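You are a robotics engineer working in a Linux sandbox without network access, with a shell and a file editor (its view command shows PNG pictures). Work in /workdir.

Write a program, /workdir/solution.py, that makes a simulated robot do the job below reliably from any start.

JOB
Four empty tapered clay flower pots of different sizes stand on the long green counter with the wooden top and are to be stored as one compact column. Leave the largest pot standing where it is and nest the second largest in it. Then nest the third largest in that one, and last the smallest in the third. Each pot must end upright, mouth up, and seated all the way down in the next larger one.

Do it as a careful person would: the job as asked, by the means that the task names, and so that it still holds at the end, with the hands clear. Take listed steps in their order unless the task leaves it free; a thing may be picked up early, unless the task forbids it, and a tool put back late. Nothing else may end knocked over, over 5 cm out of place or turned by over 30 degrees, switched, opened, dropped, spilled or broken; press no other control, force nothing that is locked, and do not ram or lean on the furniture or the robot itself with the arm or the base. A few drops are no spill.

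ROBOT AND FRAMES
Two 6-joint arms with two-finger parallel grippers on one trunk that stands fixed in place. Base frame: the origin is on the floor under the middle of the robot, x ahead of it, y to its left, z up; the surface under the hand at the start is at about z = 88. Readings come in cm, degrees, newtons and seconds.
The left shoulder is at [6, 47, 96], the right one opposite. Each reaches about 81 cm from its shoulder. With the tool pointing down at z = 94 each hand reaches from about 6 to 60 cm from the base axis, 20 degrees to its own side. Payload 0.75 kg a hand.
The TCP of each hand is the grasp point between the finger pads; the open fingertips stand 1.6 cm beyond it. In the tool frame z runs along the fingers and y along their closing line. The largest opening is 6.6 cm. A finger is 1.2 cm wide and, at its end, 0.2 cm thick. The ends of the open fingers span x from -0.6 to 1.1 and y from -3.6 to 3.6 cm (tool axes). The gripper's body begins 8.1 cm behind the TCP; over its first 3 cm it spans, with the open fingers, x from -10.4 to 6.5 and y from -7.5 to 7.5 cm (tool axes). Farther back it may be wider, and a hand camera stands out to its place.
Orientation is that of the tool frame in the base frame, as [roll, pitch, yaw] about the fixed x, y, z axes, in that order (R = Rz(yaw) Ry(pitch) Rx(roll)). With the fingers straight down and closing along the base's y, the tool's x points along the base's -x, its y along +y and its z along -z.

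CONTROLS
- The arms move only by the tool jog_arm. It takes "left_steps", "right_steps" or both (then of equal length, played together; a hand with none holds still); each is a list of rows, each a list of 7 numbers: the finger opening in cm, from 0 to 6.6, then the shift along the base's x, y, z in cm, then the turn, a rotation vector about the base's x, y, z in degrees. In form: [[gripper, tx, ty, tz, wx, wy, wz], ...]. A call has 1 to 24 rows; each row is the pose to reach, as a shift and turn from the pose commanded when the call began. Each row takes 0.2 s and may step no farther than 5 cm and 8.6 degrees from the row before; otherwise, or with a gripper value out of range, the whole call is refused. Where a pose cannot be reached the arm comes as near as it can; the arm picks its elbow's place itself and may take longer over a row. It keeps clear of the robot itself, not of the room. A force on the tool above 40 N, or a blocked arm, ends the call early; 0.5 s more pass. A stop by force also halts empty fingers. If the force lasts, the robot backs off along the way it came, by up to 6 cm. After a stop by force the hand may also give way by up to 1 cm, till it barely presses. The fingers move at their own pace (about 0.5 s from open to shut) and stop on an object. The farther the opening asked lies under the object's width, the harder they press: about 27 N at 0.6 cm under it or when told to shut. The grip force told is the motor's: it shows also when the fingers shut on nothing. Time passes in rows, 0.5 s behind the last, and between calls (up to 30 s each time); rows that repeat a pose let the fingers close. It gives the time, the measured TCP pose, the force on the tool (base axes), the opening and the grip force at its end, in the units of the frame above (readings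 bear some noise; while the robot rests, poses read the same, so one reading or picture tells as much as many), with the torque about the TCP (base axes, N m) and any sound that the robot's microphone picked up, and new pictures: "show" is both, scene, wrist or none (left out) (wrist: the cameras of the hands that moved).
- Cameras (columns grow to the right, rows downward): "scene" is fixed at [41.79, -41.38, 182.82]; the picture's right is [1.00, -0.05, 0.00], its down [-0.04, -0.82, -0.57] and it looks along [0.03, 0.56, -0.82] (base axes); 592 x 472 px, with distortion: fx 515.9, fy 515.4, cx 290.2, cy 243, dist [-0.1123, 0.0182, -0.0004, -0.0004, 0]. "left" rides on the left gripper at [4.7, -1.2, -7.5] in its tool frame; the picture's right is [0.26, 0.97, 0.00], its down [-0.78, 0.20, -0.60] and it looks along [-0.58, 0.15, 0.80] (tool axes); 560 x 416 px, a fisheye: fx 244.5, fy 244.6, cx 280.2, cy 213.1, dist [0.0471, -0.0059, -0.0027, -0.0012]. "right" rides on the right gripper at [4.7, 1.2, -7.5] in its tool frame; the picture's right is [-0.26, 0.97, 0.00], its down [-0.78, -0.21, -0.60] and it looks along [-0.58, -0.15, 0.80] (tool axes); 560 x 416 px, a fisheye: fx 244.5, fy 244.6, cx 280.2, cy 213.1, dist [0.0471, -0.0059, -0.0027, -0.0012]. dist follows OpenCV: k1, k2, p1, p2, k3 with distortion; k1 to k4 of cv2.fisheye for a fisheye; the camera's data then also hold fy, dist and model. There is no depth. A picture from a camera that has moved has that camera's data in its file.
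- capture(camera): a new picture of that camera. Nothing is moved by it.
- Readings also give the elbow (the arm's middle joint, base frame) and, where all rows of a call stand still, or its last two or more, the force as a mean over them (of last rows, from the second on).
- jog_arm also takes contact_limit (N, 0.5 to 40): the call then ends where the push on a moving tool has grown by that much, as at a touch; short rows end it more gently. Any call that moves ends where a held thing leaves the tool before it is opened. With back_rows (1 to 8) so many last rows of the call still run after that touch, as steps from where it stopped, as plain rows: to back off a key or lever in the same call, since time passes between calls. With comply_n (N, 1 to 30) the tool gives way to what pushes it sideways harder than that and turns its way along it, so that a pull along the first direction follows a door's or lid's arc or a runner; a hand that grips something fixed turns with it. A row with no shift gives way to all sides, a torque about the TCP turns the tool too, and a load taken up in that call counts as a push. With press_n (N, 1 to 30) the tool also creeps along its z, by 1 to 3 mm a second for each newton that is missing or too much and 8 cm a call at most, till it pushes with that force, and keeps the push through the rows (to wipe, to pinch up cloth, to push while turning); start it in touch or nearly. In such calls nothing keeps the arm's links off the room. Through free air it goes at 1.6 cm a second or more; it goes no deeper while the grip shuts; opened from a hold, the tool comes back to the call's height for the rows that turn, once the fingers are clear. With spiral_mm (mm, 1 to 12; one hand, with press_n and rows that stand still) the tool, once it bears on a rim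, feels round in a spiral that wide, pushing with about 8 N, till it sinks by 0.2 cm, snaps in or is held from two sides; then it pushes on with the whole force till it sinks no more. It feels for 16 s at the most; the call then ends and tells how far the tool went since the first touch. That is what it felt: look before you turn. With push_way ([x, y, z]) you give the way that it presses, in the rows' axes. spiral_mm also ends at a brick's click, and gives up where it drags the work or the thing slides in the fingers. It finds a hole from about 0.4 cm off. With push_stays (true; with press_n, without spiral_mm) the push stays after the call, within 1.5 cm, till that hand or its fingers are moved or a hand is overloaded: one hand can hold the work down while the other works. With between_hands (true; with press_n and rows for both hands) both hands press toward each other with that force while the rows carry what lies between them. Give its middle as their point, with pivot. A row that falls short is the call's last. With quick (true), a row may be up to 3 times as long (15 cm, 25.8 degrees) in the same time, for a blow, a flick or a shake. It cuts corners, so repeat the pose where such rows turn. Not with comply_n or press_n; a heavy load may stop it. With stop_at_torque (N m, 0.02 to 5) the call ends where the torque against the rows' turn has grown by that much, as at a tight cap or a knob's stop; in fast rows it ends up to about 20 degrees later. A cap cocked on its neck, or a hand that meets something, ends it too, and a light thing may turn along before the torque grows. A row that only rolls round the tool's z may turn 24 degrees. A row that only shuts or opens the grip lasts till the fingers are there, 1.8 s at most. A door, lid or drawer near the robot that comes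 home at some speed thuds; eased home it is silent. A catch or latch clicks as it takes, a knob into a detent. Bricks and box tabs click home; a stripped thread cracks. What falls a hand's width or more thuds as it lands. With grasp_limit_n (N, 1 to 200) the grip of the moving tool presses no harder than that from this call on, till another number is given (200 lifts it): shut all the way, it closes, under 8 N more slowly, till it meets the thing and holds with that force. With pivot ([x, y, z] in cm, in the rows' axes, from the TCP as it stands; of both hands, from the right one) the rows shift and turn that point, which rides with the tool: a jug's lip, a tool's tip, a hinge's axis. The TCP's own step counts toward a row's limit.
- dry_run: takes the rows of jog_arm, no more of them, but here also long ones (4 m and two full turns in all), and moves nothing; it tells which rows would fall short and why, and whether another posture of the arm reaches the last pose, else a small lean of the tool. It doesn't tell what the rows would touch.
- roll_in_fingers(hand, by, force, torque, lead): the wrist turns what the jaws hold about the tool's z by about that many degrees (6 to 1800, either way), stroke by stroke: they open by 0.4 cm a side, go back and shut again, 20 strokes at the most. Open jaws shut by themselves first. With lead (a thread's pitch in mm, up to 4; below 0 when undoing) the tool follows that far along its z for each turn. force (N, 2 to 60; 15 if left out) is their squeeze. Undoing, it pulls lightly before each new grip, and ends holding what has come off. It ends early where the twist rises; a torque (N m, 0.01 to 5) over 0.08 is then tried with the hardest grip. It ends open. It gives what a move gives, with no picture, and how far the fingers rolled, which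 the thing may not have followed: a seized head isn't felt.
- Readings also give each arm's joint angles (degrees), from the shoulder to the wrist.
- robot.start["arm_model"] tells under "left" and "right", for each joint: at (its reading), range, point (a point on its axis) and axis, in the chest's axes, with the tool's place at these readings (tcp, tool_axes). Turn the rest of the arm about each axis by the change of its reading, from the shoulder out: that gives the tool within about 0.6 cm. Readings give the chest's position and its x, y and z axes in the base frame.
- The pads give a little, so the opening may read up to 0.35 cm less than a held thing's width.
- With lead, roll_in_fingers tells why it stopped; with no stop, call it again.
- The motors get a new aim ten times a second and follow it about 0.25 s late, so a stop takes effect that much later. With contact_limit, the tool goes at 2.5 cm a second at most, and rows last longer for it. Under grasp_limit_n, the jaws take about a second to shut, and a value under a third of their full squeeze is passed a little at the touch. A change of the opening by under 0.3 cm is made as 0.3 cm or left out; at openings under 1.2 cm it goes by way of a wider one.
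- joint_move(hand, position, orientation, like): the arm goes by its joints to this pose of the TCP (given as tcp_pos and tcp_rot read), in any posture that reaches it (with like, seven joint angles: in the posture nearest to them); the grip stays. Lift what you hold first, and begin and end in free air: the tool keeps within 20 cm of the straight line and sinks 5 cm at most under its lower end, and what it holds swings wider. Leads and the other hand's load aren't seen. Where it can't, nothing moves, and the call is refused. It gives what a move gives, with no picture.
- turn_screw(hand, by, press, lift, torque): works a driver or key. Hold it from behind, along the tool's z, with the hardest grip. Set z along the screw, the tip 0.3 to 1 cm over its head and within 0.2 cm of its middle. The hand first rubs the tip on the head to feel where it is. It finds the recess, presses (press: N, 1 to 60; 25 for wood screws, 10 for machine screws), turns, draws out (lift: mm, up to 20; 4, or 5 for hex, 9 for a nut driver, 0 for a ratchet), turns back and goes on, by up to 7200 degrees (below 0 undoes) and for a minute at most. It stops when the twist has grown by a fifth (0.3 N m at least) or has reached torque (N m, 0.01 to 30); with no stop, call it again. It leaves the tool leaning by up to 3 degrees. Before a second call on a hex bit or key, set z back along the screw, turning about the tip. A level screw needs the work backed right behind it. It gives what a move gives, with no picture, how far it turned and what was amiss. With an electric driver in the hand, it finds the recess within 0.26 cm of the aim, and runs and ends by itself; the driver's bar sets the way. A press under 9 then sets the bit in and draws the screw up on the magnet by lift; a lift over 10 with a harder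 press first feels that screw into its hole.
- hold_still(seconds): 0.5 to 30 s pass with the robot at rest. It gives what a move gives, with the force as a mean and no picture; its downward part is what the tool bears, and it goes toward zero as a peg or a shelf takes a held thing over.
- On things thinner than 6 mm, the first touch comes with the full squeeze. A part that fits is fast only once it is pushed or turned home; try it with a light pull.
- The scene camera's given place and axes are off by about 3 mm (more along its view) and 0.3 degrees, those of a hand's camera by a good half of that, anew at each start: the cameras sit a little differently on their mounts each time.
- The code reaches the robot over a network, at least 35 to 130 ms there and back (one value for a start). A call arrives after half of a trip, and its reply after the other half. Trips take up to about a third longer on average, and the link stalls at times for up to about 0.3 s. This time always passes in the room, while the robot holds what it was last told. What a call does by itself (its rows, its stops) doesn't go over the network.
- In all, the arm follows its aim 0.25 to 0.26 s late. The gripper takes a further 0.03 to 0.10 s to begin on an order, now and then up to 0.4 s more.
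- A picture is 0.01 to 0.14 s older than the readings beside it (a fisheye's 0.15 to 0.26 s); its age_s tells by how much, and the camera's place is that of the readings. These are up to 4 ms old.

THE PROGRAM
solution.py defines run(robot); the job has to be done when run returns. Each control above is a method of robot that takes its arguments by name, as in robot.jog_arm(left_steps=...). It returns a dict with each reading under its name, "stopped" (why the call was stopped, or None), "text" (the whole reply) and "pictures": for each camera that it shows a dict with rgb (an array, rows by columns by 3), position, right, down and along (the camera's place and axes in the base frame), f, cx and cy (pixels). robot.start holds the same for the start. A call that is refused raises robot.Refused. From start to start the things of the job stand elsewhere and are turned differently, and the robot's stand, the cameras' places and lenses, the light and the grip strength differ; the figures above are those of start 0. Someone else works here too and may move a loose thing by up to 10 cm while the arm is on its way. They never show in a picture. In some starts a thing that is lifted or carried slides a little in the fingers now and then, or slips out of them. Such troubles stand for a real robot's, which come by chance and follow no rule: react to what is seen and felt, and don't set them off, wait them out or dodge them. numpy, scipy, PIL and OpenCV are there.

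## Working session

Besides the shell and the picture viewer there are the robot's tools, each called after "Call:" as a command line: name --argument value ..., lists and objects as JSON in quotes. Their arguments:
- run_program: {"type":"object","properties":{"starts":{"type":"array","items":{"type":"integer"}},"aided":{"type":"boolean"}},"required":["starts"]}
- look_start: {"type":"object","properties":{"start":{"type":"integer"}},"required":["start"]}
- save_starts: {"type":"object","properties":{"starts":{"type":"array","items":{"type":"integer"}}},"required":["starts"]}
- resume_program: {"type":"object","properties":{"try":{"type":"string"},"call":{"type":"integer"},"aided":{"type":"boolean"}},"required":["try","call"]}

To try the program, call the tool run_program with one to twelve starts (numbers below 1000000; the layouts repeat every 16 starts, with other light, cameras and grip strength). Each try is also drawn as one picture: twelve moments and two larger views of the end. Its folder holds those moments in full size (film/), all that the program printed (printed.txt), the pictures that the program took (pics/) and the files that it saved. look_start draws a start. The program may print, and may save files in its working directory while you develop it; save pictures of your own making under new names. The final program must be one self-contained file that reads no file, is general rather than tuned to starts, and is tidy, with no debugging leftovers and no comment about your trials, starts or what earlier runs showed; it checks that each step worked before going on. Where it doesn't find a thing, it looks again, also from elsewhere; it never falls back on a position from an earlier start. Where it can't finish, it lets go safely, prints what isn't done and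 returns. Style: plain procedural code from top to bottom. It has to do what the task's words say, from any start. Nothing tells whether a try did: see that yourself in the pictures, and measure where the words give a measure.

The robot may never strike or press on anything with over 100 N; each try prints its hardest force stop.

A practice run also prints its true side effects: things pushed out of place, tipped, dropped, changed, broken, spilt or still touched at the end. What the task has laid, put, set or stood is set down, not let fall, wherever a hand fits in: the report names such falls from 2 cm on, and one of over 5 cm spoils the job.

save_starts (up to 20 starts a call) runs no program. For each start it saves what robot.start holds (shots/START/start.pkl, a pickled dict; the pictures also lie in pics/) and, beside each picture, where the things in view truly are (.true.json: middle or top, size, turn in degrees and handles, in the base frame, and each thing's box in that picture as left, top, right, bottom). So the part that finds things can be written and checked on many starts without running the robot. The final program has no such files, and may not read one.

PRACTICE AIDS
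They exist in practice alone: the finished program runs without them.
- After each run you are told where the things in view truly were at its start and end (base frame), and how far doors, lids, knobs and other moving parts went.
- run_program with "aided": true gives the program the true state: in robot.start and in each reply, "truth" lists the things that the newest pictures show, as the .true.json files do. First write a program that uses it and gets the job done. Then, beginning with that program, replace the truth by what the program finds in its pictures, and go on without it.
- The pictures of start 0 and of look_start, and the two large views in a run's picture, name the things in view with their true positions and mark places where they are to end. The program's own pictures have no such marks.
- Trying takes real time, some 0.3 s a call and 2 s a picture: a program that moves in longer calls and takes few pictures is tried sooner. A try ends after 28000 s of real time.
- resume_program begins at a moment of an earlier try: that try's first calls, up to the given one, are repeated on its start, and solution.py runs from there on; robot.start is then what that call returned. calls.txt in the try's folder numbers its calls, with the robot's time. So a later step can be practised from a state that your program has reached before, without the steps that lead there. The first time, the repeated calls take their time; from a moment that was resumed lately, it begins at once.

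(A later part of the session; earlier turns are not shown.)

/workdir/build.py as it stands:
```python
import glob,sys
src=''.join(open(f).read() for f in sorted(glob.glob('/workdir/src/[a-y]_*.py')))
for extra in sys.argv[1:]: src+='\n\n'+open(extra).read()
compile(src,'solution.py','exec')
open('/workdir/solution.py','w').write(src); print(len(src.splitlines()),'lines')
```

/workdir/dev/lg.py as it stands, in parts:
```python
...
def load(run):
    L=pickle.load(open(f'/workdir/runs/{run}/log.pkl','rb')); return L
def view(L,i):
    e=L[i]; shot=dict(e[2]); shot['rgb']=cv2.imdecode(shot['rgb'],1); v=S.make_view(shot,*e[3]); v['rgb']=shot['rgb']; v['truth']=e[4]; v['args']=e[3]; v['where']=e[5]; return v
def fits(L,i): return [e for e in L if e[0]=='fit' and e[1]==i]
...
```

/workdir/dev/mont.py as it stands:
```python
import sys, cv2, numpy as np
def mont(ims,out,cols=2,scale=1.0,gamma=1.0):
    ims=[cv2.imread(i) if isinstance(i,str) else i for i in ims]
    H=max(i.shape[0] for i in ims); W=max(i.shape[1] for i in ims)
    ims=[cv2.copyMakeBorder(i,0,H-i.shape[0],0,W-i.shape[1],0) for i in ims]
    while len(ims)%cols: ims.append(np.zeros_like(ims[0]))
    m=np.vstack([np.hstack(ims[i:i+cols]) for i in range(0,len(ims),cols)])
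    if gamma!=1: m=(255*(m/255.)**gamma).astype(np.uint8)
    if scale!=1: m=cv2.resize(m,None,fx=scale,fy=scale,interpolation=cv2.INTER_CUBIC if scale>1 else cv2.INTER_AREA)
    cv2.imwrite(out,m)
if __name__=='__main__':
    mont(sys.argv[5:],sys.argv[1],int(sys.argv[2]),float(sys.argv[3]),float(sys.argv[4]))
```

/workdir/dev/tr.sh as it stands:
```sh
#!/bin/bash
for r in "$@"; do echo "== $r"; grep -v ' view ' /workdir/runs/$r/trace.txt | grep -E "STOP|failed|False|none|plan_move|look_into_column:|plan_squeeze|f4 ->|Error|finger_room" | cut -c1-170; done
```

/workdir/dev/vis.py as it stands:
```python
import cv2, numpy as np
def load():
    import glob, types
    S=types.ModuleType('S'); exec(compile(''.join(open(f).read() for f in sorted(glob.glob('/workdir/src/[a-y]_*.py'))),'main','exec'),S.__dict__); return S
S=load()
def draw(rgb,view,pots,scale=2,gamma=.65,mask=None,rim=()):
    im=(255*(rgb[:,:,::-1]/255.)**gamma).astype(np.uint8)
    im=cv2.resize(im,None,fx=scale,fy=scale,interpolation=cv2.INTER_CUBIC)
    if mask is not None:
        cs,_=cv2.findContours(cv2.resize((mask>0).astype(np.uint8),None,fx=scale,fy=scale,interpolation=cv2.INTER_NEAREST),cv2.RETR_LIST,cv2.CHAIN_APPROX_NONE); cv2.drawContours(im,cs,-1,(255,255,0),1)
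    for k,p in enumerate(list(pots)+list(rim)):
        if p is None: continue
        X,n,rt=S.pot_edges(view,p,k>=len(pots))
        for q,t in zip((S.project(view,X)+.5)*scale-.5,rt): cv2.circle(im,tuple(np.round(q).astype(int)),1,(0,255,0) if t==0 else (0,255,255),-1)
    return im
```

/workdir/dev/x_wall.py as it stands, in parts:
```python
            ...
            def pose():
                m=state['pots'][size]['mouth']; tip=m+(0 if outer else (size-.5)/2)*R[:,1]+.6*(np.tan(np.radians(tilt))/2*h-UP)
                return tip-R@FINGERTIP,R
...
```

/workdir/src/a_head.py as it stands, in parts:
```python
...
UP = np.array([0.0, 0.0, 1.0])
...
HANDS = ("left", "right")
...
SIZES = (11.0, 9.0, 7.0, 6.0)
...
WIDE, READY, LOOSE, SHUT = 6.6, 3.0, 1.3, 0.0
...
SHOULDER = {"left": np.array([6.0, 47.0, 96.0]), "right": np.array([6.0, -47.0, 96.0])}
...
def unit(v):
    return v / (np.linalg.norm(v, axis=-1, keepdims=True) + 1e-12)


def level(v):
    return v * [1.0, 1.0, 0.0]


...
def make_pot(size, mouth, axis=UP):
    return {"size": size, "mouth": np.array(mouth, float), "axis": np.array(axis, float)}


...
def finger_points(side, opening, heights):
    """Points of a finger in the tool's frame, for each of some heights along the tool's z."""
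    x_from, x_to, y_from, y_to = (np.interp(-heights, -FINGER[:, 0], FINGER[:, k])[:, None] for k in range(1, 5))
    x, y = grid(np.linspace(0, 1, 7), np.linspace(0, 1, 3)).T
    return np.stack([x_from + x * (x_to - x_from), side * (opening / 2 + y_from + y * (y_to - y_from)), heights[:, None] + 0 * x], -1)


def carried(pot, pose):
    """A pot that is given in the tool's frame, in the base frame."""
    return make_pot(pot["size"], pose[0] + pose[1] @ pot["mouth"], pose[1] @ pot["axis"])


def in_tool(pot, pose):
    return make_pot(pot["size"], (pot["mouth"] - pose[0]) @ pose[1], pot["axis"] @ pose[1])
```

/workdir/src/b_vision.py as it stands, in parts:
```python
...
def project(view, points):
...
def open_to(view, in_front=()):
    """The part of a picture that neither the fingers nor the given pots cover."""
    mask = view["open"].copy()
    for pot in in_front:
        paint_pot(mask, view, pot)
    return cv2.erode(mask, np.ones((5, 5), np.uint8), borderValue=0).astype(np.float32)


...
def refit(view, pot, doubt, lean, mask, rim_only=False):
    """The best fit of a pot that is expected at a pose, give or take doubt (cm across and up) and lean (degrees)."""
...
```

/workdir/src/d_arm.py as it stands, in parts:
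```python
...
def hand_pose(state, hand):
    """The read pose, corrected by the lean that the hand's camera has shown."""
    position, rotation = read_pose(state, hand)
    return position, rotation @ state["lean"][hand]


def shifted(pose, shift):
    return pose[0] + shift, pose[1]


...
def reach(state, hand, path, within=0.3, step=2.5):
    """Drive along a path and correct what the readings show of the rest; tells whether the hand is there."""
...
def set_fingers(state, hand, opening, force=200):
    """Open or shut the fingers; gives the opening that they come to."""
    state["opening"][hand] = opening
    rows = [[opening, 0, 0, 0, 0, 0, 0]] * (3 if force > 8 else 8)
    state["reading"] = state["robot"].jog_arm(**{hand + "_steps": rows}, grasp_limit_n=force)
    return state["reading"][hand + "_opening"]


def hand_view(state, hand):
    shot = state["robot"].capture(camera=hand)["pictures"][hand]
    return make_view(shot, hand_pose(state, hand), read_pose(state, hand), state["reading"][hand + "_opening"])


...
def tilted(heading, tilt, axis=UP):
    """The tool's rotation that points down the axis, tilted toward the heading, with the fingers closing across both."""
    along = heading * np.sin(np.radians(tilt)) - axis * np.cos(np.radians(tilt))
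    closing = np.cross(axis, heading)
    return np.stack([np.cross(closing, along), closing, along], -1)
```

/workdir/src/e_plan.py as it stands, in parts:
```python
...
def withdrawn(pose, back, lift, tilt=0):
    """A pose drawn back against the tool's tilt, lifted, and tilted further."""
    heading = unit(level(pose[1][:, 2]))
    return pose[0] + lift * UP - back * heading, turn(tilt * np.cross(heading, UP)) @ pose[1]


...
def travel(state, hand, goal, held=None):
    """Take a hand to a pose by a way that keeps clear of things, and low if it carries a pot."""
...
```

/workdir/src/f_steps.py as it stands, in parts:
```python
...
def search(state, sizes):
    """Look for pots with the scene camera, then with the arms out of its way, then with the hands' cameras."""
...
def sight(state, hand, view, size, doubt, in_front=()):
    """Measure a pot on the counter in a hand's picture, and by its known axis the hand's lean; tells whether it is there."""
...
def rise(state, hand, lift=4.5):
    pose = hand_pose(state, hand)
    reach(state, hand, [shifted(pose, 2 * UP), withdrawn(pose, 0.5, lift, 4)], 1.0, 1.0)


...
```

```bash
cd /workdir; bash dev/tr.sh 011_start8 011_start3 011_start6 011_start13
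```

```text
== 011_start8
#5 plan_move: 9.0 right t21 s1 c8 nest True goal [46.7 -4.6 97.6]
#30 finger_room: 0.29
#44 look_into_column: 9.0 none true [0.1 -0.4 0.5] t15 dyaw -8
#44 settle: False
#45 standing_pots: none
#48 standing_pots: none
#51 standing_pots: none
#57 standing_pots: none
#61 standing_pots: none
#63 STOP None | clock: 107.7 left_tcp_pos: [27.78, 45.2, 114.51] left_tcp_rot: [-179.4, 15.7, -179.8] left_contact_force: [-2.8, -0.5, -2.4] left_ft_torque: [0.07, -0.21,
#63 reach: failed miss [-0.1 -0.3 -0.6] travel<look_from<search
#63 travel: failed
#64 standing_pots: none
#64 nest: False
== 011_start3
#5 plan_move: 9.0 left t36 s-1 c13 nest True goal [47.7 -1.5 97.6]
#27 finger_room: 0.53
#34 look_into_column: 9.0 [0.03 -0.01 -0.93] true [0.0 0.0 -0.9] t0 dyaw 0
#34 plan_move: 7.0 right t30 s1 c14 nest True goal [47.5 -2.1 96.9]
#58 finger_room: 0.76
#68 look_into_column: 7.0 [-0.11 -0.32 -1.75] true [0.0 0.0 -2.1] t0 dyaw 0
#68 plan_squeeze: way 71 aside 45 tilt 45
#82 set_fingers: 0.0 f4 -> 2.28 lean [4.2 0.5 -3.0]
#87 look_into_column: 7.0 [0.10 0.17 -2.41] true [0.0 0.0 -2.1] t0 dyaw 0
#87 plan_move: 6.0 right t33 s1 c13 nest True goal [49.2 -0.4 96.5]
#109 finger_room: 0.07
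#123 look_into_column: 6.0 none true [0.0 -0.2 1.2] t24 dyaw 8
#123 settle: False
#124 standing_pots: none
#127 standing_pots: none
#130 standing_pots: none
#136 standing_pots: none
#141 standing_pots: none
#144 standing_pots: none
#144 nest: False
== 011_start6
#4 plan_move: 9.0 right t48 s-1 c17 nest True goal [59.5 -4.7 97.6]
#23 finger_room: 0.64
#31 look_into_column: 9.0 [-0.10 -0.03 -0.03] true [0.1 0.0 -0.2] t0 dyaw -4
#31 plan_squeeze: way 17 aside 68 tilt 50
#48 set_fingers: 0.0 f4 -> 1.66 lean [-2.7 0.4 2.7]
#53 look_into_column: 9.0 [-0.22 -0.18 0.07] true [0.1 -0.1 -0.2] t0 dyaw -6
#53 plan_squeeze: way 39 aside 90 tilt 50
#61 set_fingers: 0.0 f4 -> 1.82 lean [-2.1 -0.9 2.1]
#66 look_into_column: 9.0 [-0.19 0.03 -0.04] true [-0.1 0.1 -0.2] t0 dyaw -6
#66 plan_squeeze: way -9 aside 45 tilt 50
#75 set_fingers: 0.0 f4 -> 1.58 lean [-2.9 -1.1 3.1]
#80 look_into_column: 9.0 [-0.04 -0.10 -0.12] true [0.1 -0.1 -0.2] t0 dyaw -4
#80 plan_squeeze: way 65 aside 75 tilt 50
#88 set_fingers: 0.0 f4 -> 1.48 lean [-2.1 -1.6 2.1]
#93 look_into_column: 9.0 [-0.23 0.04 -0.02] true [-0.1 0.1 -0.2] t0 dyaw -4
#93 plan_squeeze: way -11 aside 53 tilt 50
#107 close_in: False
#111 look_into_column: 9.0 [-0.01 -0.04 -0.12] true [0.1 0.0 -0.2] t0 dyaw -4
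#111 plan_move: 7.0 right t51 s-1 c25 nest True goal [61.8 -4.1 96.5]
#121 close_in: False
#124 pick: False
#124 plan_move: 7.0 right t51 s-1 c25 nest True goal [61.8 -4.1 96.5]
#127 close_in: False
#129 pick: False
#130 standing_pots: none
#133 standing_pots: none
#136 standing_pots: none
#141 standing_pots: none
#145 standing_pots: none
#147 STOP None | clock: 246.7 left_tcp_pos: [27.77, 45.29, 114.44] left_tcp_rot: [-179.4, 15.7, -179.6] left_contact_force: [-1.8, 0.4, -1.7] left_ft_torque: [-0.07, -0.0
#147 reach: failed miss [-0.3 -0.4 -1.1] travel<look_from<search
#147 travel: failed
#148 standing_pots: none
#148 nest: False
== 011_start13
#5 plan_move: 9.0 right t21 s1 c7 nest True goal [48.6 -15.2 97.6]
#26 finger_room: 0.31
#35 look_into_column: 9.0 [-0.01 -0.08 -0.30] true [0.2 -0.1 -0.3] t1 dyaw 10
#35 plan_squeeze: way 82 aside 0 tilt 35
#46 set_fingers: 0.0 f4 -> 1.06 lean [-0.4 -0.1 0.1]
#52 look_into_column: 9.0 [-0.13 -0.00 -0.87] true [0.0 0.0 -0.9] t0 dyaw 0
#52 plan_move: 7.0 right t21 s1 c7 nest True goal [48.8 -14.3 95.9]
#76 finger_room: -0.00
#86 look_into_column: 7.0 [-0.10 -0.01 -1.95] true [0.1 0.0 -2.1] t0 dyaw 0
#86 plan_move: 6.0 right t21 s1 c7 nest True goal [51.0 -14.0 96.0]
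#123 finger_room: -2.07
#124 STOP None | clock: 204.5 left_tcp_pos: [29.98, 46.99, 116.49] left_tcp_rot: [179.9, -0.6, -179.9] left_contact_force: [-1.1, -0.1, 0.1] left_ft_torque: [0.0, 0.0, -0
#124 reach: failed miss [-4.4 -3.4 -1.9] lower_into_column<nest<run
#125 STOP None | clock: 209.7 left_tcp_pos: [29.98, 46.99, 116.49] left_tcp_rot: [179.9, -0.6, -179.9] left_contact_force: [0.5, 0.2, 0.0] left_ft_torque: [-0.01, 0.02, -
#127 STOP None | clock: 213.5 left_tcp_pos: [29.98, 46.99, 116.49] left_tcp_rot: [179.9, -0.6, -179.9] left_contact_force: [0.0, -0.7, 0.2] left_ft_torque: [-0.01, 0.01, 
#127 reach: failed miss [-2.4 -4.1 -1.3] rise<let_go<lower_into_column
#136 look_into_column: 6.0 [-0.47 -0.60 -0.85] true [0.0 0.0 -1.2] t0 dyaw 0
#136 plan_squeeze: way 52 aside 22 tilt 40
#138 STOP None | clock: 235.4 left_tcp_pos: [29.98, 46.99, 116.49] left_tcp_rot: [179.9, -0.6, -179.9] left_contact_force: [0.0, -0.3, -0.5] left_ft_torque: [-0.02, 0.03,
#138 reach: failed miss [-9.6 1.2 16.9] travel<squeeze_home<settle
#138 travel: failed
#143 close_in: False
#144 STOP None | clock: 247.6 left_tcp_pos: [29.98, 46.99, 116.49] left_tcp_rot: [179.9, -0.6, -179.9] left_contact_force: [-0.1, 0.0, -0.6] left_ft_torque: [0.0, 0.03, 0
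#144 reach: failed miss [-34.2 -12.4 25.6] rise<squeeze_home<settle
#147 STOP None | clock: 253.0 left_tcp_pos: [29.98, 46.99, 116.49] left_tcp_rot: [179.9, -0.6, -179.9] left_contact_force: [0.2, -0.6, 0.1] left_ft_torque: [-0.01, 0.0, 0
#147 reach: failed miss [-35.3 -20.9 18.5] travel<look_into_column<settle
#147 travel: failed
#149 STOP None | clock: 256.3 left_tcp_pos: [29.98, 46.99, 116.49] left_tcp_rot: [179.9, -0.6, -179.9] left_contact_force: [0.5, -0.2, 0.0] left_ft_torque: [-0.02, -0.01,
#149 reach: failed miss [-34.9 -21.4 15.7] travel<look_into_column<settle
#149 travel: failed
#151 STOP None | clock: 260.2 left_tcp_pos: [29.98, 46.99, 116.49] left_tcp_rot: [179.9, -0.6, -179.9] left_contact_force: [-0.4, -0.5, 0.2] left_ft_torque: [-0.03, -0.04
#151 reach: failed miss [-37.4 -25.2 19.5] travel<look_into_column<settle
#151 travel: failed
#152 look_into_column: 6.0 none
#152 settle: False
#153 standing_pots: none
#154 STOP None | clock: 262.8 left_tcp_pos: [29.98, 46.99, 116.49] left_tcp_rot: [179.9, -0.6, -179.9] left_contact_force: [0.5, -0.1, 0.7] left_ft_torque: [0.04, 0.01, 0
#154 reach: failed miss [-14.0 0.9 12.7] travel<park<search
#154 travel: failed
#155 standing_pots: none
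#157 STOP None | clock: 267.6 left_tcp_pos: [29.98, 46.99, 116.49] left_tcp_rot: [179.9, -0.6, -179.9] left_contact_force: [0.2, -0.1, 0.5] left_ft_torque: [0.02, 0.01, 0
#157 reach: failed miss [-11.3 -16.6 8.4] travel<look_from<search
#157 travel: failed
#158 standing_pots: none
#159 STOP None | clock: 269.4 left_tcp_pos: [29.98, 46.99, 116.49] left_tcp_rot: [179.9, -0.6, -179.9] left_contact_force: [0.5, -0.1, -0.3] left_ft_torque: [-0.02, 0.02,
#159 reach: failed miss [-9.6 1.6 12.3] travel<park<look_from
#159 travel: failed
#162 standing_pots: none
#166 STOP None | clock: 283.8 left_tcp_pos: [28.26, 44.85, 113.6] left_tcp_rot: [-179.9, 14.1, 179.9] left_contact_force: [5.5, 1.5, 4.1] left_ft_torque: [-0.06, 0.39, -0
#166 reach: failed miss [-22.2 -14.6 12.8] travel<look_from<search
#166 travel: failed
#167 standing_pots: none
#169 STOP None | clock: 287.2 left_tcp_pos: [28.26, 44.85, 113.61] left_tcp_rot: [-179.9, 14.2, 179.8] left_contact_force: [5.0, 0.6, 3.8] left_ft_torque: [0.0, 0.35, -0.
#169 reach: failed miss [-5.2 -24.5 6.4] travel<look_from<search
#169 travel: failed
#170 standing_pots: none
#170 nest: False
#171 STOP None | clock: 288.9 left_tcp_pos: [28.25, 44.85, 113.61] left_tcp_rot: [-179.9, 14.2, 179.8] left_contact_force: [4.6, -2.1, 3.9] left_ft_torque: [-0.04, 0.29, 
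#171 reach: failed miss [-9.0 8.0 10.6] travel<park<run
#171 travel: failed
```

```bash
cd /workdir; cat > dev/seg.sh <<'E'
#!/bin/bash
# seg.sh RUN from to
awk -v a=$2 -v b=$3 '/^#/{n=substr($1,2)+0} n>=a&&n<=b' /workdir/runs/$1/trace.txt | sed -E 's/hand_view<//; s/<lower_into_column|<nest|<run|<settle|<squeeze_home//g' | cut -c1-${4:-150}
E
bash dev/seg.sh 011_start8 14 38 125; cd dev; python lg.py c3 x0.9 011_start8 $(grep -E '^#(2[0-9]|3[0-8]) view' ../runs/011_start8/trace.txt | awk '{print $3}')
```

```text
#14 view 15 close_in<pick tcp [29.1 4.8 96.1] open 2.99  11:[46.6 -5.0 92.9]t0y82 9:[32.8 4.8 92.0]t0y-7 7:[50.2 -28.8 91.1]t
     fit 9 sight<close_in<pick at [33.21 4.78 95.69] d [-0.12 -0.03 0.14] ax [-0.4 0.3] m 0.85 n 83 0.1s
#17 view 19 close_in<pick tcp [28.9 4.8 96.3] open 2.99  11:[46.6 -5.0 92.9]t0y82 9:[32.8 4.8 92.0]t0y-7 7:[50.2 -28.8 91.1]t
     fit 9 sight<close_in<pick at [33.23 4.83 95.66] d [0.03 0.04 -0.01] ax [-0.3 -0.0] m 0.80 n 78 0.1s
#17 close_in: True
#18 set_fingers: 0.0 f200 -> 0.76 lean [-1.9 -2.8 0.7]
#20 view 23 pick tcp [28.9 4.9 98.6] open 0.76  11:[46.6 -5.0 92.9]t0y82 9:[32.4 4.3 94.2]t2y-17 7:[50.2 -28.8 91.1]t0y179 6:
     fit 9 follow<pick at [33.09 4.27 97.70] d [-0.07 -0.67 -0.19] ax [1.7 0.1] m 0.82 n 60 0.1s
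#20 pick: True
#23 view 27 check tcp [48.3 -13.2 109.2] open 0.65  11:[46.6 -5.0 92.9]t0y82 9:[52.3 -13.4 105.3]t9y-19 7:[50.2 -28.8 91.1]t0
     fit 9 follow<check at [52.49 -13.98 108.40] d [0.11 0.40 0.09] ax [-0.6 -8.2] m 0.71 n 50 0.2s
     fit 11 sight<check at [46.61 -4.62 96.73] d [-0.13 0.01 -1.17] ax [1.5 1.4] m 0.84 n 60 0.1s
#25 view 31 check tcp [42.4 -4.5 107.8] open 0.65  11:[46.6 -5.0 92.9]t0y82 9:[46.4 -4.5 103.9]t10y-18 7:[50.2 -28.8 91.1]t0y
     fit 9 follow<check at [46.37 -5.27 107.35] d [-0.24 -0.12 0.17] ax [-0.8 -8.8] m 0.70 n 49 0.2s
     fit 11 sight<check at [47.13 -4.80 96.83] d [0.33 -0.36 0.00] ax [-0.2 0.9] m 0.73 n 50 0.1s
#27 view 35 check tcp [42.9 -4.8 103.6] open 0.65  11:[46.6 -5.0 92.9]t0y82 9:[47.1 -4.8 99.7]t7y-15 7:[50.2 -28.8 91.1]t0y17
     fit 9 follow<check at [47.00 -5.30 103.14] d [-0.00 0.04 -0.12] ax [-2.4 -3.8] m 0.83 n 59 0.1s
     fit 11 sight<check at [46.99 -4.80 96.85] d [-0.12 -0.08 0.03] ax [0.2 -0.7] m 0.89 n 58 0.1s
#30 view 40 check tcp [43.0 -4.0 99.7] open 0.65  11:[46.6 -5.0 92.9]t0y82 9:[46.9 -4.6 95.5]t3y-18 7:[50.2 -28.8 91.1]t0y179
     fit 9 follow<check at [46.96 -4.91 99.00] d [0.02 -0.05 -0.04] ax [0.6 0.9] m 0.65 n 47 0.2s
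     fit 11 sight<check at [47.05 -5.01 96.55] d [0.05 -0.15 -0.31] ax [-0.4 1.0] m 0.82 n 44 0.1s
#30 finger_room: 0.29
#35 set_fingers: 1.3 f200 -> 1.26 lean [-1.4 -4.1 0.5]
```

View /workdir/tmp/a.png

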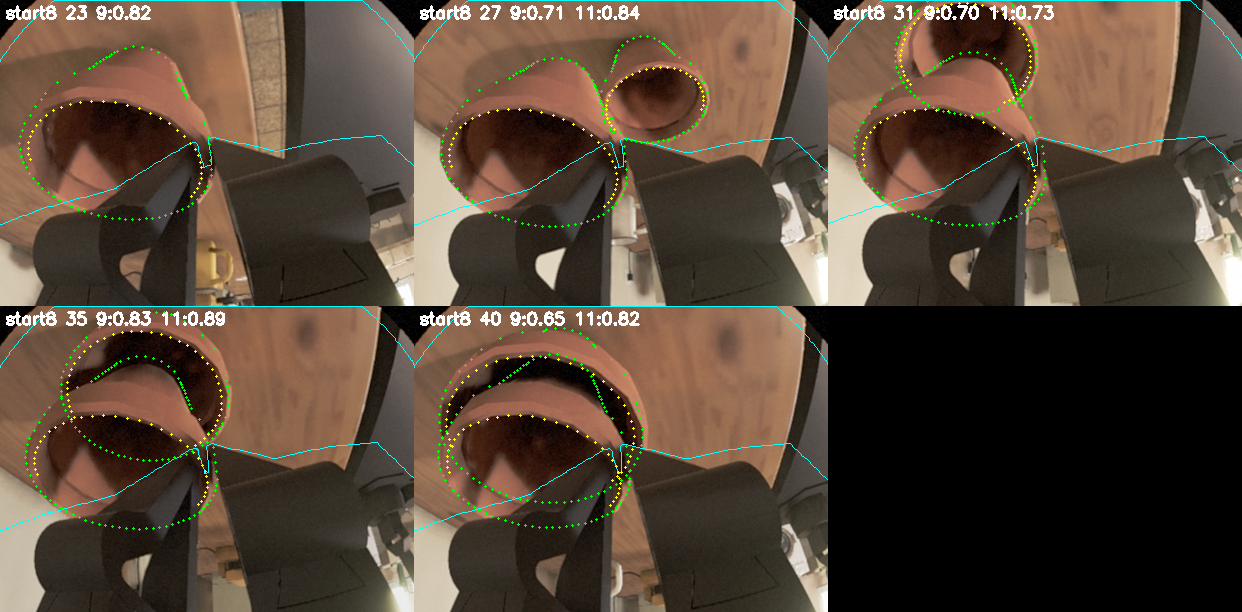

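```bash
cd /workdir; bash dev/seg.sh 011_start8 35 45 150; cd dev; python lg.py c3 x0.9 011_start8 $(grep -E '^#(3[6-9]|4[0-4]) view' ../runs/011_start8/trace.txt | awk '{print $3}'); python - <<'E'
from lg import *
for e in load('011_start8'):
    if e[0]=='call' and 30<e[1]<42:
        o=e[4]; print(e[1],len(e[3]['right_steps']),np.round(e[3]['right_steps'][-1],1),o['right_tcp_pos'],o['right_tcp_rot'],o['right_contact_force'],o['right_opening'],o['right_grip_force'])
E
```

```text
#35 set_fingers: 1.3 f200 -> 1.26 lean [-1.4 -4.1 0.5]
#40 view 52 look_into_column tcp [45.7 -6.3 105.8] open 2.95  11:[47.4 -7.4 99.6]t10y44 9:[47.6 -7.7 101.0]t13y-55 7:[50.2 -28.8 91.1]t0y179 6:[36.1 -
     fit 11 look_into_column at [47.50 -5.16 96.62] d [0.45 -0.17 0.09] ax [0.2 0.3] m 0.26 n 26 0.2s
     fit 9 find_rim<look_into_column at [47.89 -4.90 95.80] d [0.40 0.26 0.13] ax [0.2 0.6] m 0.24 n 26 0.1s
     fit 9 find_rim<look_into_column at [47.70 -4.88 96.32] d [0.20 0.28 -0.00] ax [0.4 0.9] m 0.26 n 29 0.1s
#42 view 57 look_into_column tcp [44.6 -7.4 108.3] open 2.95  11:[46.2 -8.2 102.1]t12y44 9:[46.4 -8.6 103.4]t14y-54 7:[50.2 -28.8 91.1]t0y179 6:[36.1 
     fit 11 look_into_column at [49.09 -6.16 96.79] d [2.05 -1.17 0.26] ax [-1.3 -1.7] m 0.33 n 36 0.2s
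     fit 9 find_rim<look_into_column at [49.90 -5.96 96.00] d [0.79 0.17 0.16] ax [-0.6 -1.3] m 0.26 n 23 0.1s
     fit 9 find_rim<look_into_column at [49.46 -5.95 96.48] d [0.37 0.20 -0.02] ax [-0.6 -1.6] m 0.29 n 28 0.1s
#44 view 62 look_into_column tcp [46.2 -5.8 104.5] open 2.95  11:[47.9 -6.6 98.2]t13y43 9:[48.0 -7.0 99.6]t15y-55 7:[50.2 -28.8 91.1]t0y179 6:[36.1 -3
     fit 11 look_into_column at [47.84 -4.32 96.48] d [0.80 0.66 -0.04] ax [0.3 1.0] m 0.30 n 31 0.2s
     fit 9 find_rim<look_into_column at [48.37 -4.92 95.63] d [0.53 -0.58 0.09] ax [-0.4 0.7] m 0.27 n 29 0.1s
     fit 9 find_rim<look_into_column at [47.64 -4.50 96.09] d [-0.20 -0.17 -0.10] ax [0.6 0.8] m 0.24 n 30 0.1s
#44 look_into_column: 9.0 none true [0.1 -0.4 0.5] t15 dyaw -8
#44 settle: False
#45 view 66 scene_view<search   11:[47.9 -6.6 98.2]t13y43 9:[48.0 -7.0 99.6]t15y-55 7:[50.2 -28.8 91.1]t0y179 6:[36.1 -31.2 90.7]t0y-96
#45 standing_pots: none
31 7 [ 0.   0.2 -0.1 -1.7  0.5 -0.7  0.3] [43.01, -4.09, 98.61] [-176.0, 18.7, -95.7] [-0.1, 0.5, 1.9] 0.65 33.1
32 6 [ 0.   0.1 -0.1 -0.6 -0.8  0.3  0. ] [43.01, -4.09, 98.59] [-176.1, 18.4, -95.7] [0.6, 0.8, 4.9] 0.65 32.7
33 6 [ 0.   0.1 -0.1 -0.6 -0.6  0.2 -0. ] [43.01, -4.08, 98.58] [-176.0, 18.4, -95.7] [-8.5, -8.1, 1.1] 0.65 33.4
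34 10 [ 0.   0.1 -0.1 -1.5 -0.5  0.3  0. ] [43.05, -3.97, 98.56] [-175.5, 19.1, -95.6] [2.0, 3.1, 18.9] 0.65 32.9
35 3 [1.3 0.  0.  0.  0.  0.  0. ] [43.11, -3.94, 98.53] [-175.4, 19.1, -95.5] [-7.0, -4.6, 12.3] 1.26 0.6
36 9 [ 1.3 -0.1 -0.5  4.5  3.9 -0.9 -0. ] [43.3, -4.9, 99.09] [-176.9, 19.2, -96.1] [-1.4, -3.2, -8.8] 1.26 0.5
37 8 [ 1.3 -0.3  0.5  3.9  3.6 -2.3  0.1] [43.09, -3.97, 103.05] [-175.0, 23.2, -95.1] [17.1, 17.7, 3.5] 1.26 0.2
38 3 [3. 0. 0. 0. 0. 0. 0.] [43.14, -4.03, 103.01] [-174.8, 23.1, -95.1] [10.9, 9.8, 0.1] 2.95 0.2
39 13 [  3.    2.6  -2.3   2.8   3.9   1.9 -37.3] [45.74, -6.34, 105.85] [-176.5, 25.4, -133.4] [15.1, 16.1, 4.6] 2.95 0.1
41 7 [ 3.  -1.1 -1.1  2.6  1.5  0.9  0.3] [44.6, -7.42, 108.35] [-178.2, 25.6, -133.6] [10.4, 12.6, 1.8] 2.95 0.1
```

View /workdir/tmp/a.png

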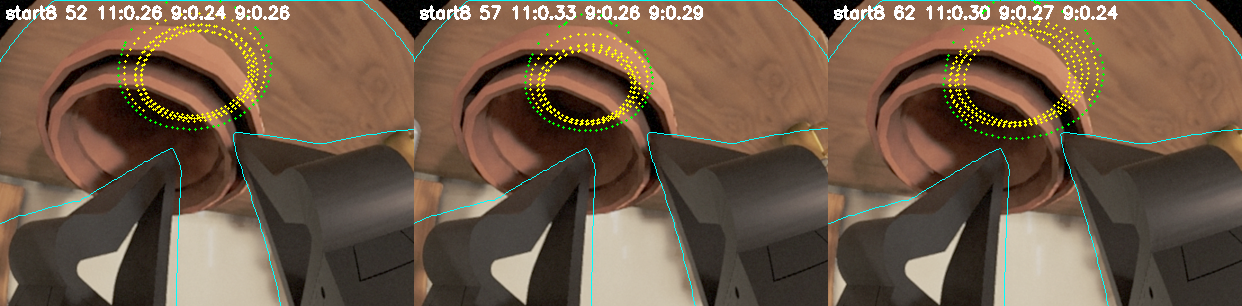

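```bash
cd /workdir/dev; python - <<'E'
from lg import *
L=load('011_start8'); o=[]
for i in (35,40):
    v=view(L,i); F=fits(L,i)
    im=draw(v['rgb'],v,[e[7] for e in F],2.4)[:int(250*2.4),int(60*2.4):int(330*2.4)]; o.append(im)
    print([ (t['centre'],t['foot_top_z']) for t in v['truth'] if t['name']=='clay pot' and 'centre' in t and t['size'][0]>8], v['eye'])
cv2.imwrite('/workdir/tmp/a.png',np.hstack(o))
E
```

```text
[([47.1, -4.8, 99.7], [95.0, 104.4]), ([46.6, -5.0, 92.9], [88.0, 97.9])] [ 40.81428331 -12.07282058 108.25768635]
[([46.9, -4.6, 95.5], [91.2, 99.8]), ([46.6, -5.0, 92.9], [88.0, 97.9])] [ 40.62479357 -10.90043419 104.88397436]
```

View /workdir/tmp/a.png

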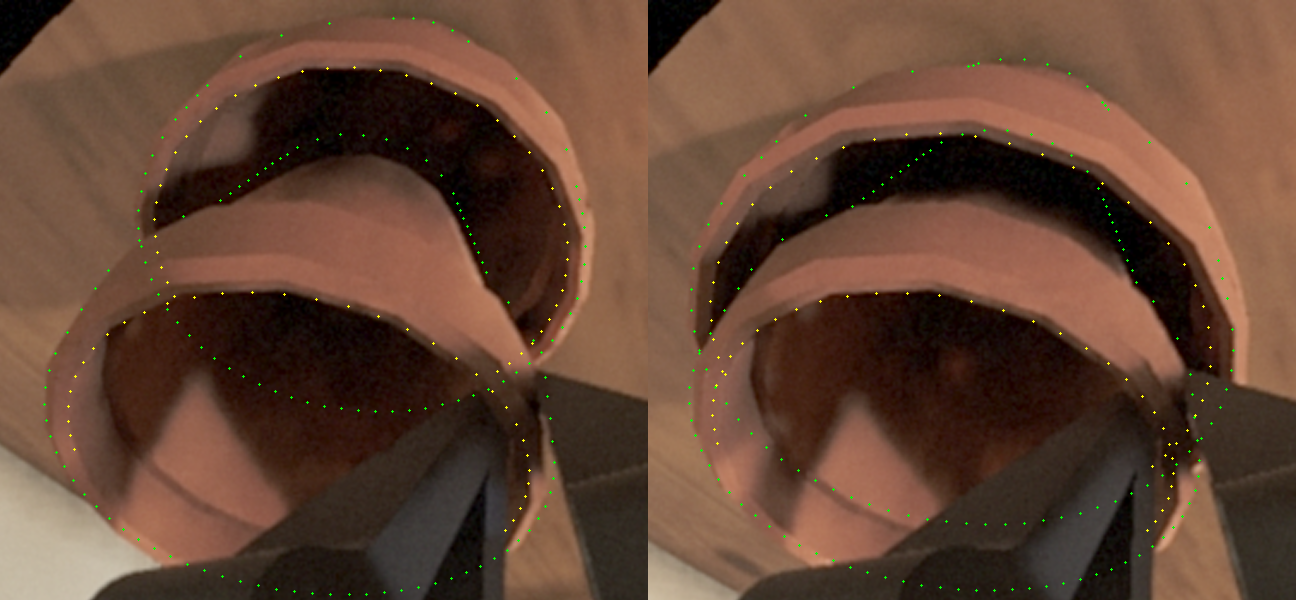

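```bash
cd /workdir/dev; python - <<'E'
from lg import *
L=load('011_start8'); v=view(L,52); pose=v['args'][0]; v0=view(L,35)
held=S.in_tool(fits(L,35)[0][7],v0['args'][0]); print('held tool',held['mouth'].round(2),held['axis'].round(2))
p=S.carried(held,pose); p['mouth']+=pose[1][:,1]*1.1
m=S.open_to(v)
f=S.refit(v,p,(1.,1.),10,m,True); print(f['match'],f['support'])
g=S.refit(v,S.make_pot(11.,f['mouth']-.5*f['axis'],f['axis']),(1.,1.),6,S.open_to(v,[f])); print(g['match'],g['support'])
for q in (f,g):
    t=S.in_tool(q,pose); tip=np.array([.4,-1.475,1.6]) if t['mouth'][1]>0 else np.array([.4,1.475,1.6])
    for tp in (tip,):
        d=tp-t['mouth']; print(q['size'],t['mouth'].round(2),t['axis'].round(2),'tip depth',-(d@t['axis']).round(2),'radius',np.linalg.norm(d-(d@t['axis'])*t['axis']).round(2))
a=draw(v['rgb'],v,[g],2.4,rim=[f],mask=v['open'])[:int(260*2.4),int(60*2.4):int(330*2.4)]; b=draw(v['rgb'],v,[],2.4)[:int(260*2.4),int(60*2.4):int(330*2.4)]
cv2.imwrite('/workdir/tmp/a.png',np.hstack([a,b]))
E
```

```text
held tool [ 0.58 -4.04  0.6 ] [-0.36 -0.03 -0.93]
0.7820870470837802 75.0803565200429
0.9120864447562086 51.98892735110389
9.0 [ 0.8  -3.05  0.99] [-0.26 -0.15 -0.95] tip depth 1.15 radius 4.44
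11.0 [ 0.92 -2.88  1.64] [-0.32 -0.12 -0.94] tip depth 0.31 radius 4.37
```

View /workdir/tmp/a.png

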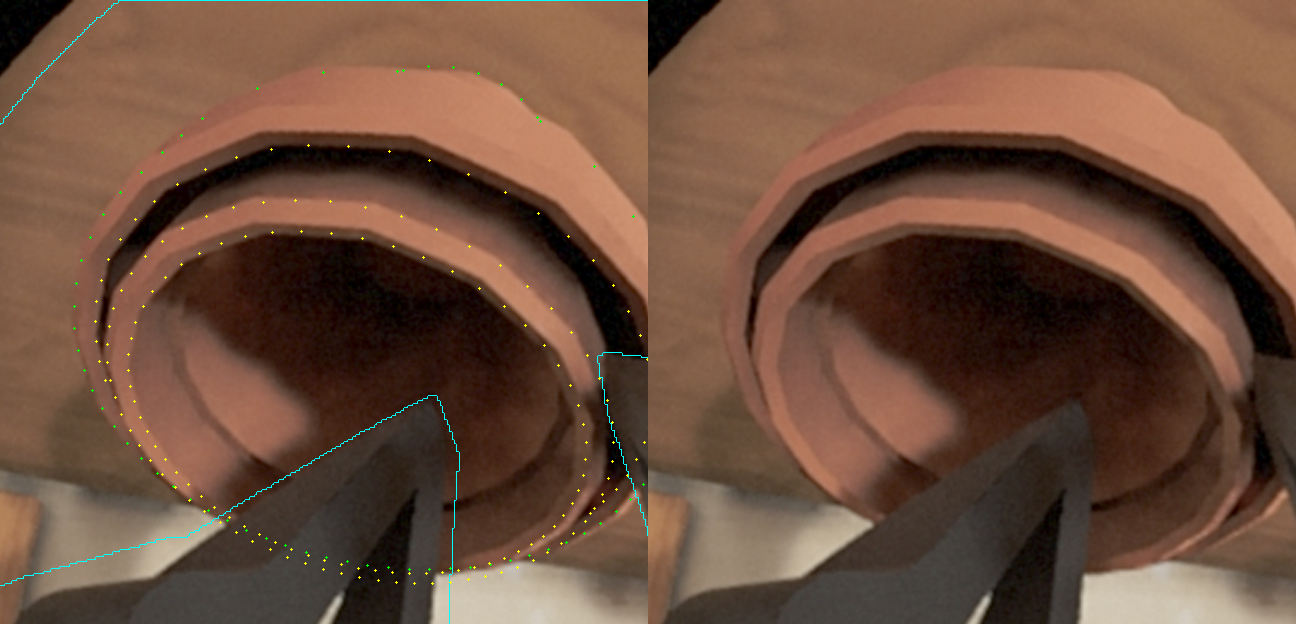

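```bash
cd /workdir/dev; python - <<'E'
from lg import *
o=[]
for run in ('011_start6','009_start0','011_start3','011_start13'):
    L=load(run); ids=[i for i,e in enumerate(L) if e[0]=='view' and 'pick' in e[5] and fits(L,i) and 'follow' in fits(L,i)[0][8]]
    v=view(L,ids[0]); f=fits(L,ids[0])[0][7]
    # rectified pinhole view towards the pot
    z=S.unit(f['mouth']-2.0*f['axis']-v['eye']); x=S.unit(np.cross(z,S.UP)); y=np.cross(z,x)
    u,w=np.meshgrid(np.linspace(-.72,.72,640),np.linspace(-.54,.54,480))
    px=S.project(v,v['eye']+z+u[...,None]*x+w[...,None]*y).astype(np.float32)
    im=cv2.remap(v['rgb'],px[...,0],px[...,1],cv2.INTER_CUBIC); o.append((255*(im/255.)**.75).astype(np.uint8)[...,::-1])
cv2.imwrite('/workdir/tmp/a.png',np.vstack([np.hstack(o[:2]),np.hstack(o[2:])]))
E
```

```text
(no output)
```

View /workdir/tmp/a.png

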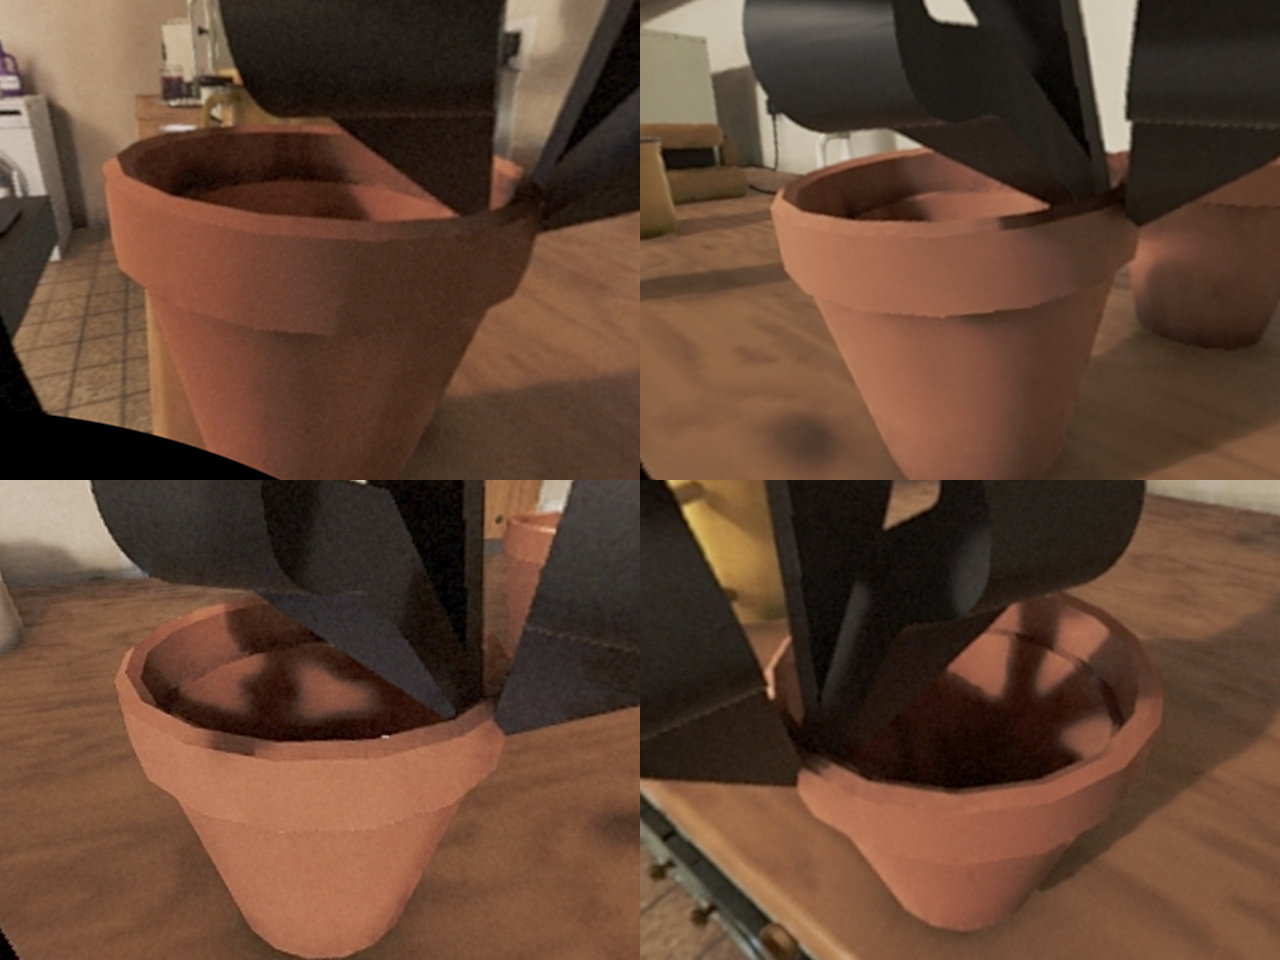

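```bash
cd /workdir; cat > dev/x_touch.py <<'E'
def run(robot):
    state = {"robot": robot, "reading": robot.start, "pots": {}, "held": None, "rims":{11.:0},
             "fixtures": np.zeros((0, 5)), "lean": {hand: np.eye(3) for hand in HANDS}, "opening": {hand: WIDE for hand in HANDS}}
    search(state, SIZES); hand='right'; size=7.0
    p=state['pots'][size]; h=unit(level(p['mouth']-SHOULDER[hand]))
    for tilt in (5,21,45):
        R=tilted(h,tilt); pts=np.vstack([finger_points(s,0,np.arange(1.6,0,-.1)) for s in (-1,1)]).reshape(-1,3)
        def pose(r,depth):
            m=state['pots'][size]['mouth']; q=pts@R.T; low=q[np.argmin(q[:,2])]
            return m+r*R[:,1]-depth*UP-(low-R[:,1]*(low@R[:,1])),R
        def low(): 
            P=hand_pose(state,hand); return (P[0]+pts@P[1].T)[:,2].min()-state['pots'][size]['mouth'][2]
        set_fingers(state,hand,READY); travel(state,hand,withdrawn(pose(3.25,0),5,5)); zs=[]
        for st,db in ((2.5,3),(1,1.4),(1,.7),(1,.7)):
            sight(state,hand,hand_view(state,hand),size,db); zs.append(state['pots'][size]['mouth'][2]); reach(state,hand,[withdrawn(pose(3.25,0),0,st)],.15,1)
        set_fingers(state,hand,0); o=[]
        for k in range(12):
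            state['reading']=robot.jog_arm(right_steps=[[0,0,0,-.15,0,0,0]]+[[0,0,0,-.3,0,0,0]]*3); o.append(low())
        print('tilt',tilt,'fits',np.round(zs,2),'tip over rim',np.round(o,2))
        state['reading']=robot.jog_arm(right_steps=[[0,0,0,2,0,0,0],[0,0,0,4,0,0,0]]*1)
        reach(state,hand,[withdrawn(pose(0,0),0,2)],.15,1); sight(state,hand,hand_view(state,hand),size,1); o=[]
        for d in (.5,1,1.5,2):
            reach(state,hand,[shifted(pose(0,d),h*d*np.tan(np.radians(tilt))/2)],.1,1); a=low(); w=set_fingers(state,hand,6.6,4); o.append((round(-a,2),round(-low(),2),w,state['reading']['right_grip_force'])); set_fingers(state,hand,1.5)
        print([tuple(map(float,x)) for x in o]); rise(state,hand)
E
python build.py dev/x_touch.py
```

```text
1043 lines
```

Call:
run_program --starts '[8]' --aided true

```text
start 8: the program ran to its end; ended at 296 s after 161 calls; force stops 0; side effects: none; picture: runs/012_start8/film.png
truly, at the start (base frame, cm): clay pot middle [32.8, 4.8, 92.0], turned -7.0 degrees; clay pot top [46.6, -5.0, 88.5], turned 82.0 degrees; clay pot middle [50.2, -28.8, 91.1], turned 179.0 degrees; clay pot top [32.8, 4.8, 88.5], turned -7.0 degrees; clay pot middle [36.1, -31.2, 90.7], turned -96.0 degrees; clay pot top [50.2, -28.8, 88.5], turned 179.0 degrees; batter jug middle [36.9, 39.8, 93.0], turned 30.0 degrees; waffle iron lid middle [47.8, 67.0, 98.0], turned to -0.0 degrees (shut 0.0, open 105.0); waffle iron middle [49.5, 67.0, 92.7], turned -90.0 degrees; coffee mill crank middle [65.6, -33.8, 109.5], turned to 0.0 degrees (shut 0.0, open 360.0); clay pot middle [46.6, -5.0, 92.9], turned 82.0 degrees; cream jug middle [62.6, 32.6, 94.0], turned 10.0 degrees
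truly, at the end (base frame, cm): clay pot middle [32.8, 4.8, 92.0], turned -7.0 degrees; clay pot top [46.6, -5.0, 88.5], turned 82.0 degrees; clay pot middle [51.0, -28.9, 91.1], turned 176.0 degrees; clay pot top [32.8, 4.8, 88.5], turned -7.0 degrees; clay pot middle [36.1, -31.2, 90.7], turned -96.0 degrees; clay pot top [51.0, -28.9, 88.5], turned 176.0 degrees; coffee mill crank middle [65.6, -33.8, 109.5], turned to 0.0 degrees (shut 0.0, open 360.0); grounds glass middle [69.7, -30.0, 92.3], turned -90.0 degrees; Bougies drawer middle [49.2, -35.0, 75.6], slid to 0.0 (shut 0.0, open 40.9); clay pot middle [46.6, -5.0, 92.9], turned 82.0 degrees; batter jug middle [36.9, 39.8, 93.0], turned 30.0 degrees; waffle iron lid middle [47.8, 67.0, 98.0], turned to -0.0 degrees (shut 0.0, open 105.0); Moules drawer middle [49.1, -35.0, 63.7], slid to 0.0 (shut 0.0, open 40.9); waffle iron middle [49.5, 67.0, 92.7], turned -90.0 degrees; kettle base middle [55.0, -68.2, 89.1], turned -90.0 degrees; cream jug middle [62.6, 32.6, 94.0], turned 10.0 degrees
truly, parts that move: waffle iron lid turns from 0 (shut) to 105 (open) degrees: -0 at the start, -0 to -0 on the way, -0 at the end; coffee mill crank turns from 0 (shut) to 360 (open) degrees: 0 at the start, 0 to 0 on the way, 0 at the end; Bougies drawer slides from 0 (shut) to 409 (open) mm: 0 at the start, 0 to 0 on the way, 0 at the end; Moules drawer slides from 0 (shut) to 409 (open) mm: 0 at the start, 0 to 0 on the way, 0 at the end
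tilt 5 fits [94.03 93.89 94.   93.96] tip over rim [ 1.02  1.01  0.71  0.59  0.35  0.21  0.2   0.16  0.09  0.04 -0.02 -0.12]
[(0.61, 0.57, 4.21, 0.1), (0.98, 0.85, 4.0, 0.0), (1.49, 1.3, 3.38, 0.1), (1.83, 1.79, 3.02, 0.0)]
tilt 21 fits [93.99 93.84 93.91 93.83] tip over rim [0.98 0.69 0.57 0.45 0.29 0.24 0.2  0.19 0.16 0.11 0.1  0.09]
[(0.54, 0.46, 4.43, 0.2), (0.94, 0.92, 4.0, 0.0), (1.84, 1.77, 3.13, 0.1), (1.96, 1.91, 2.99, 0.2)]
tilt 45 fits [93.83 93.81 93.85 93.82] tip over rim [ 1.17  1.16  0.99  0.82  0.41  0.19  0.13 -0.28 -0.66 -0.98 -1.26 -1.56]
[(0.56, 0.44, 4.21, 0.1), (1.39, 0.99, 3.46, 0.2), (1.68, 1.23, 3.06, 0.0), (1.83, 1.42, 2.77, 0.1)]
```

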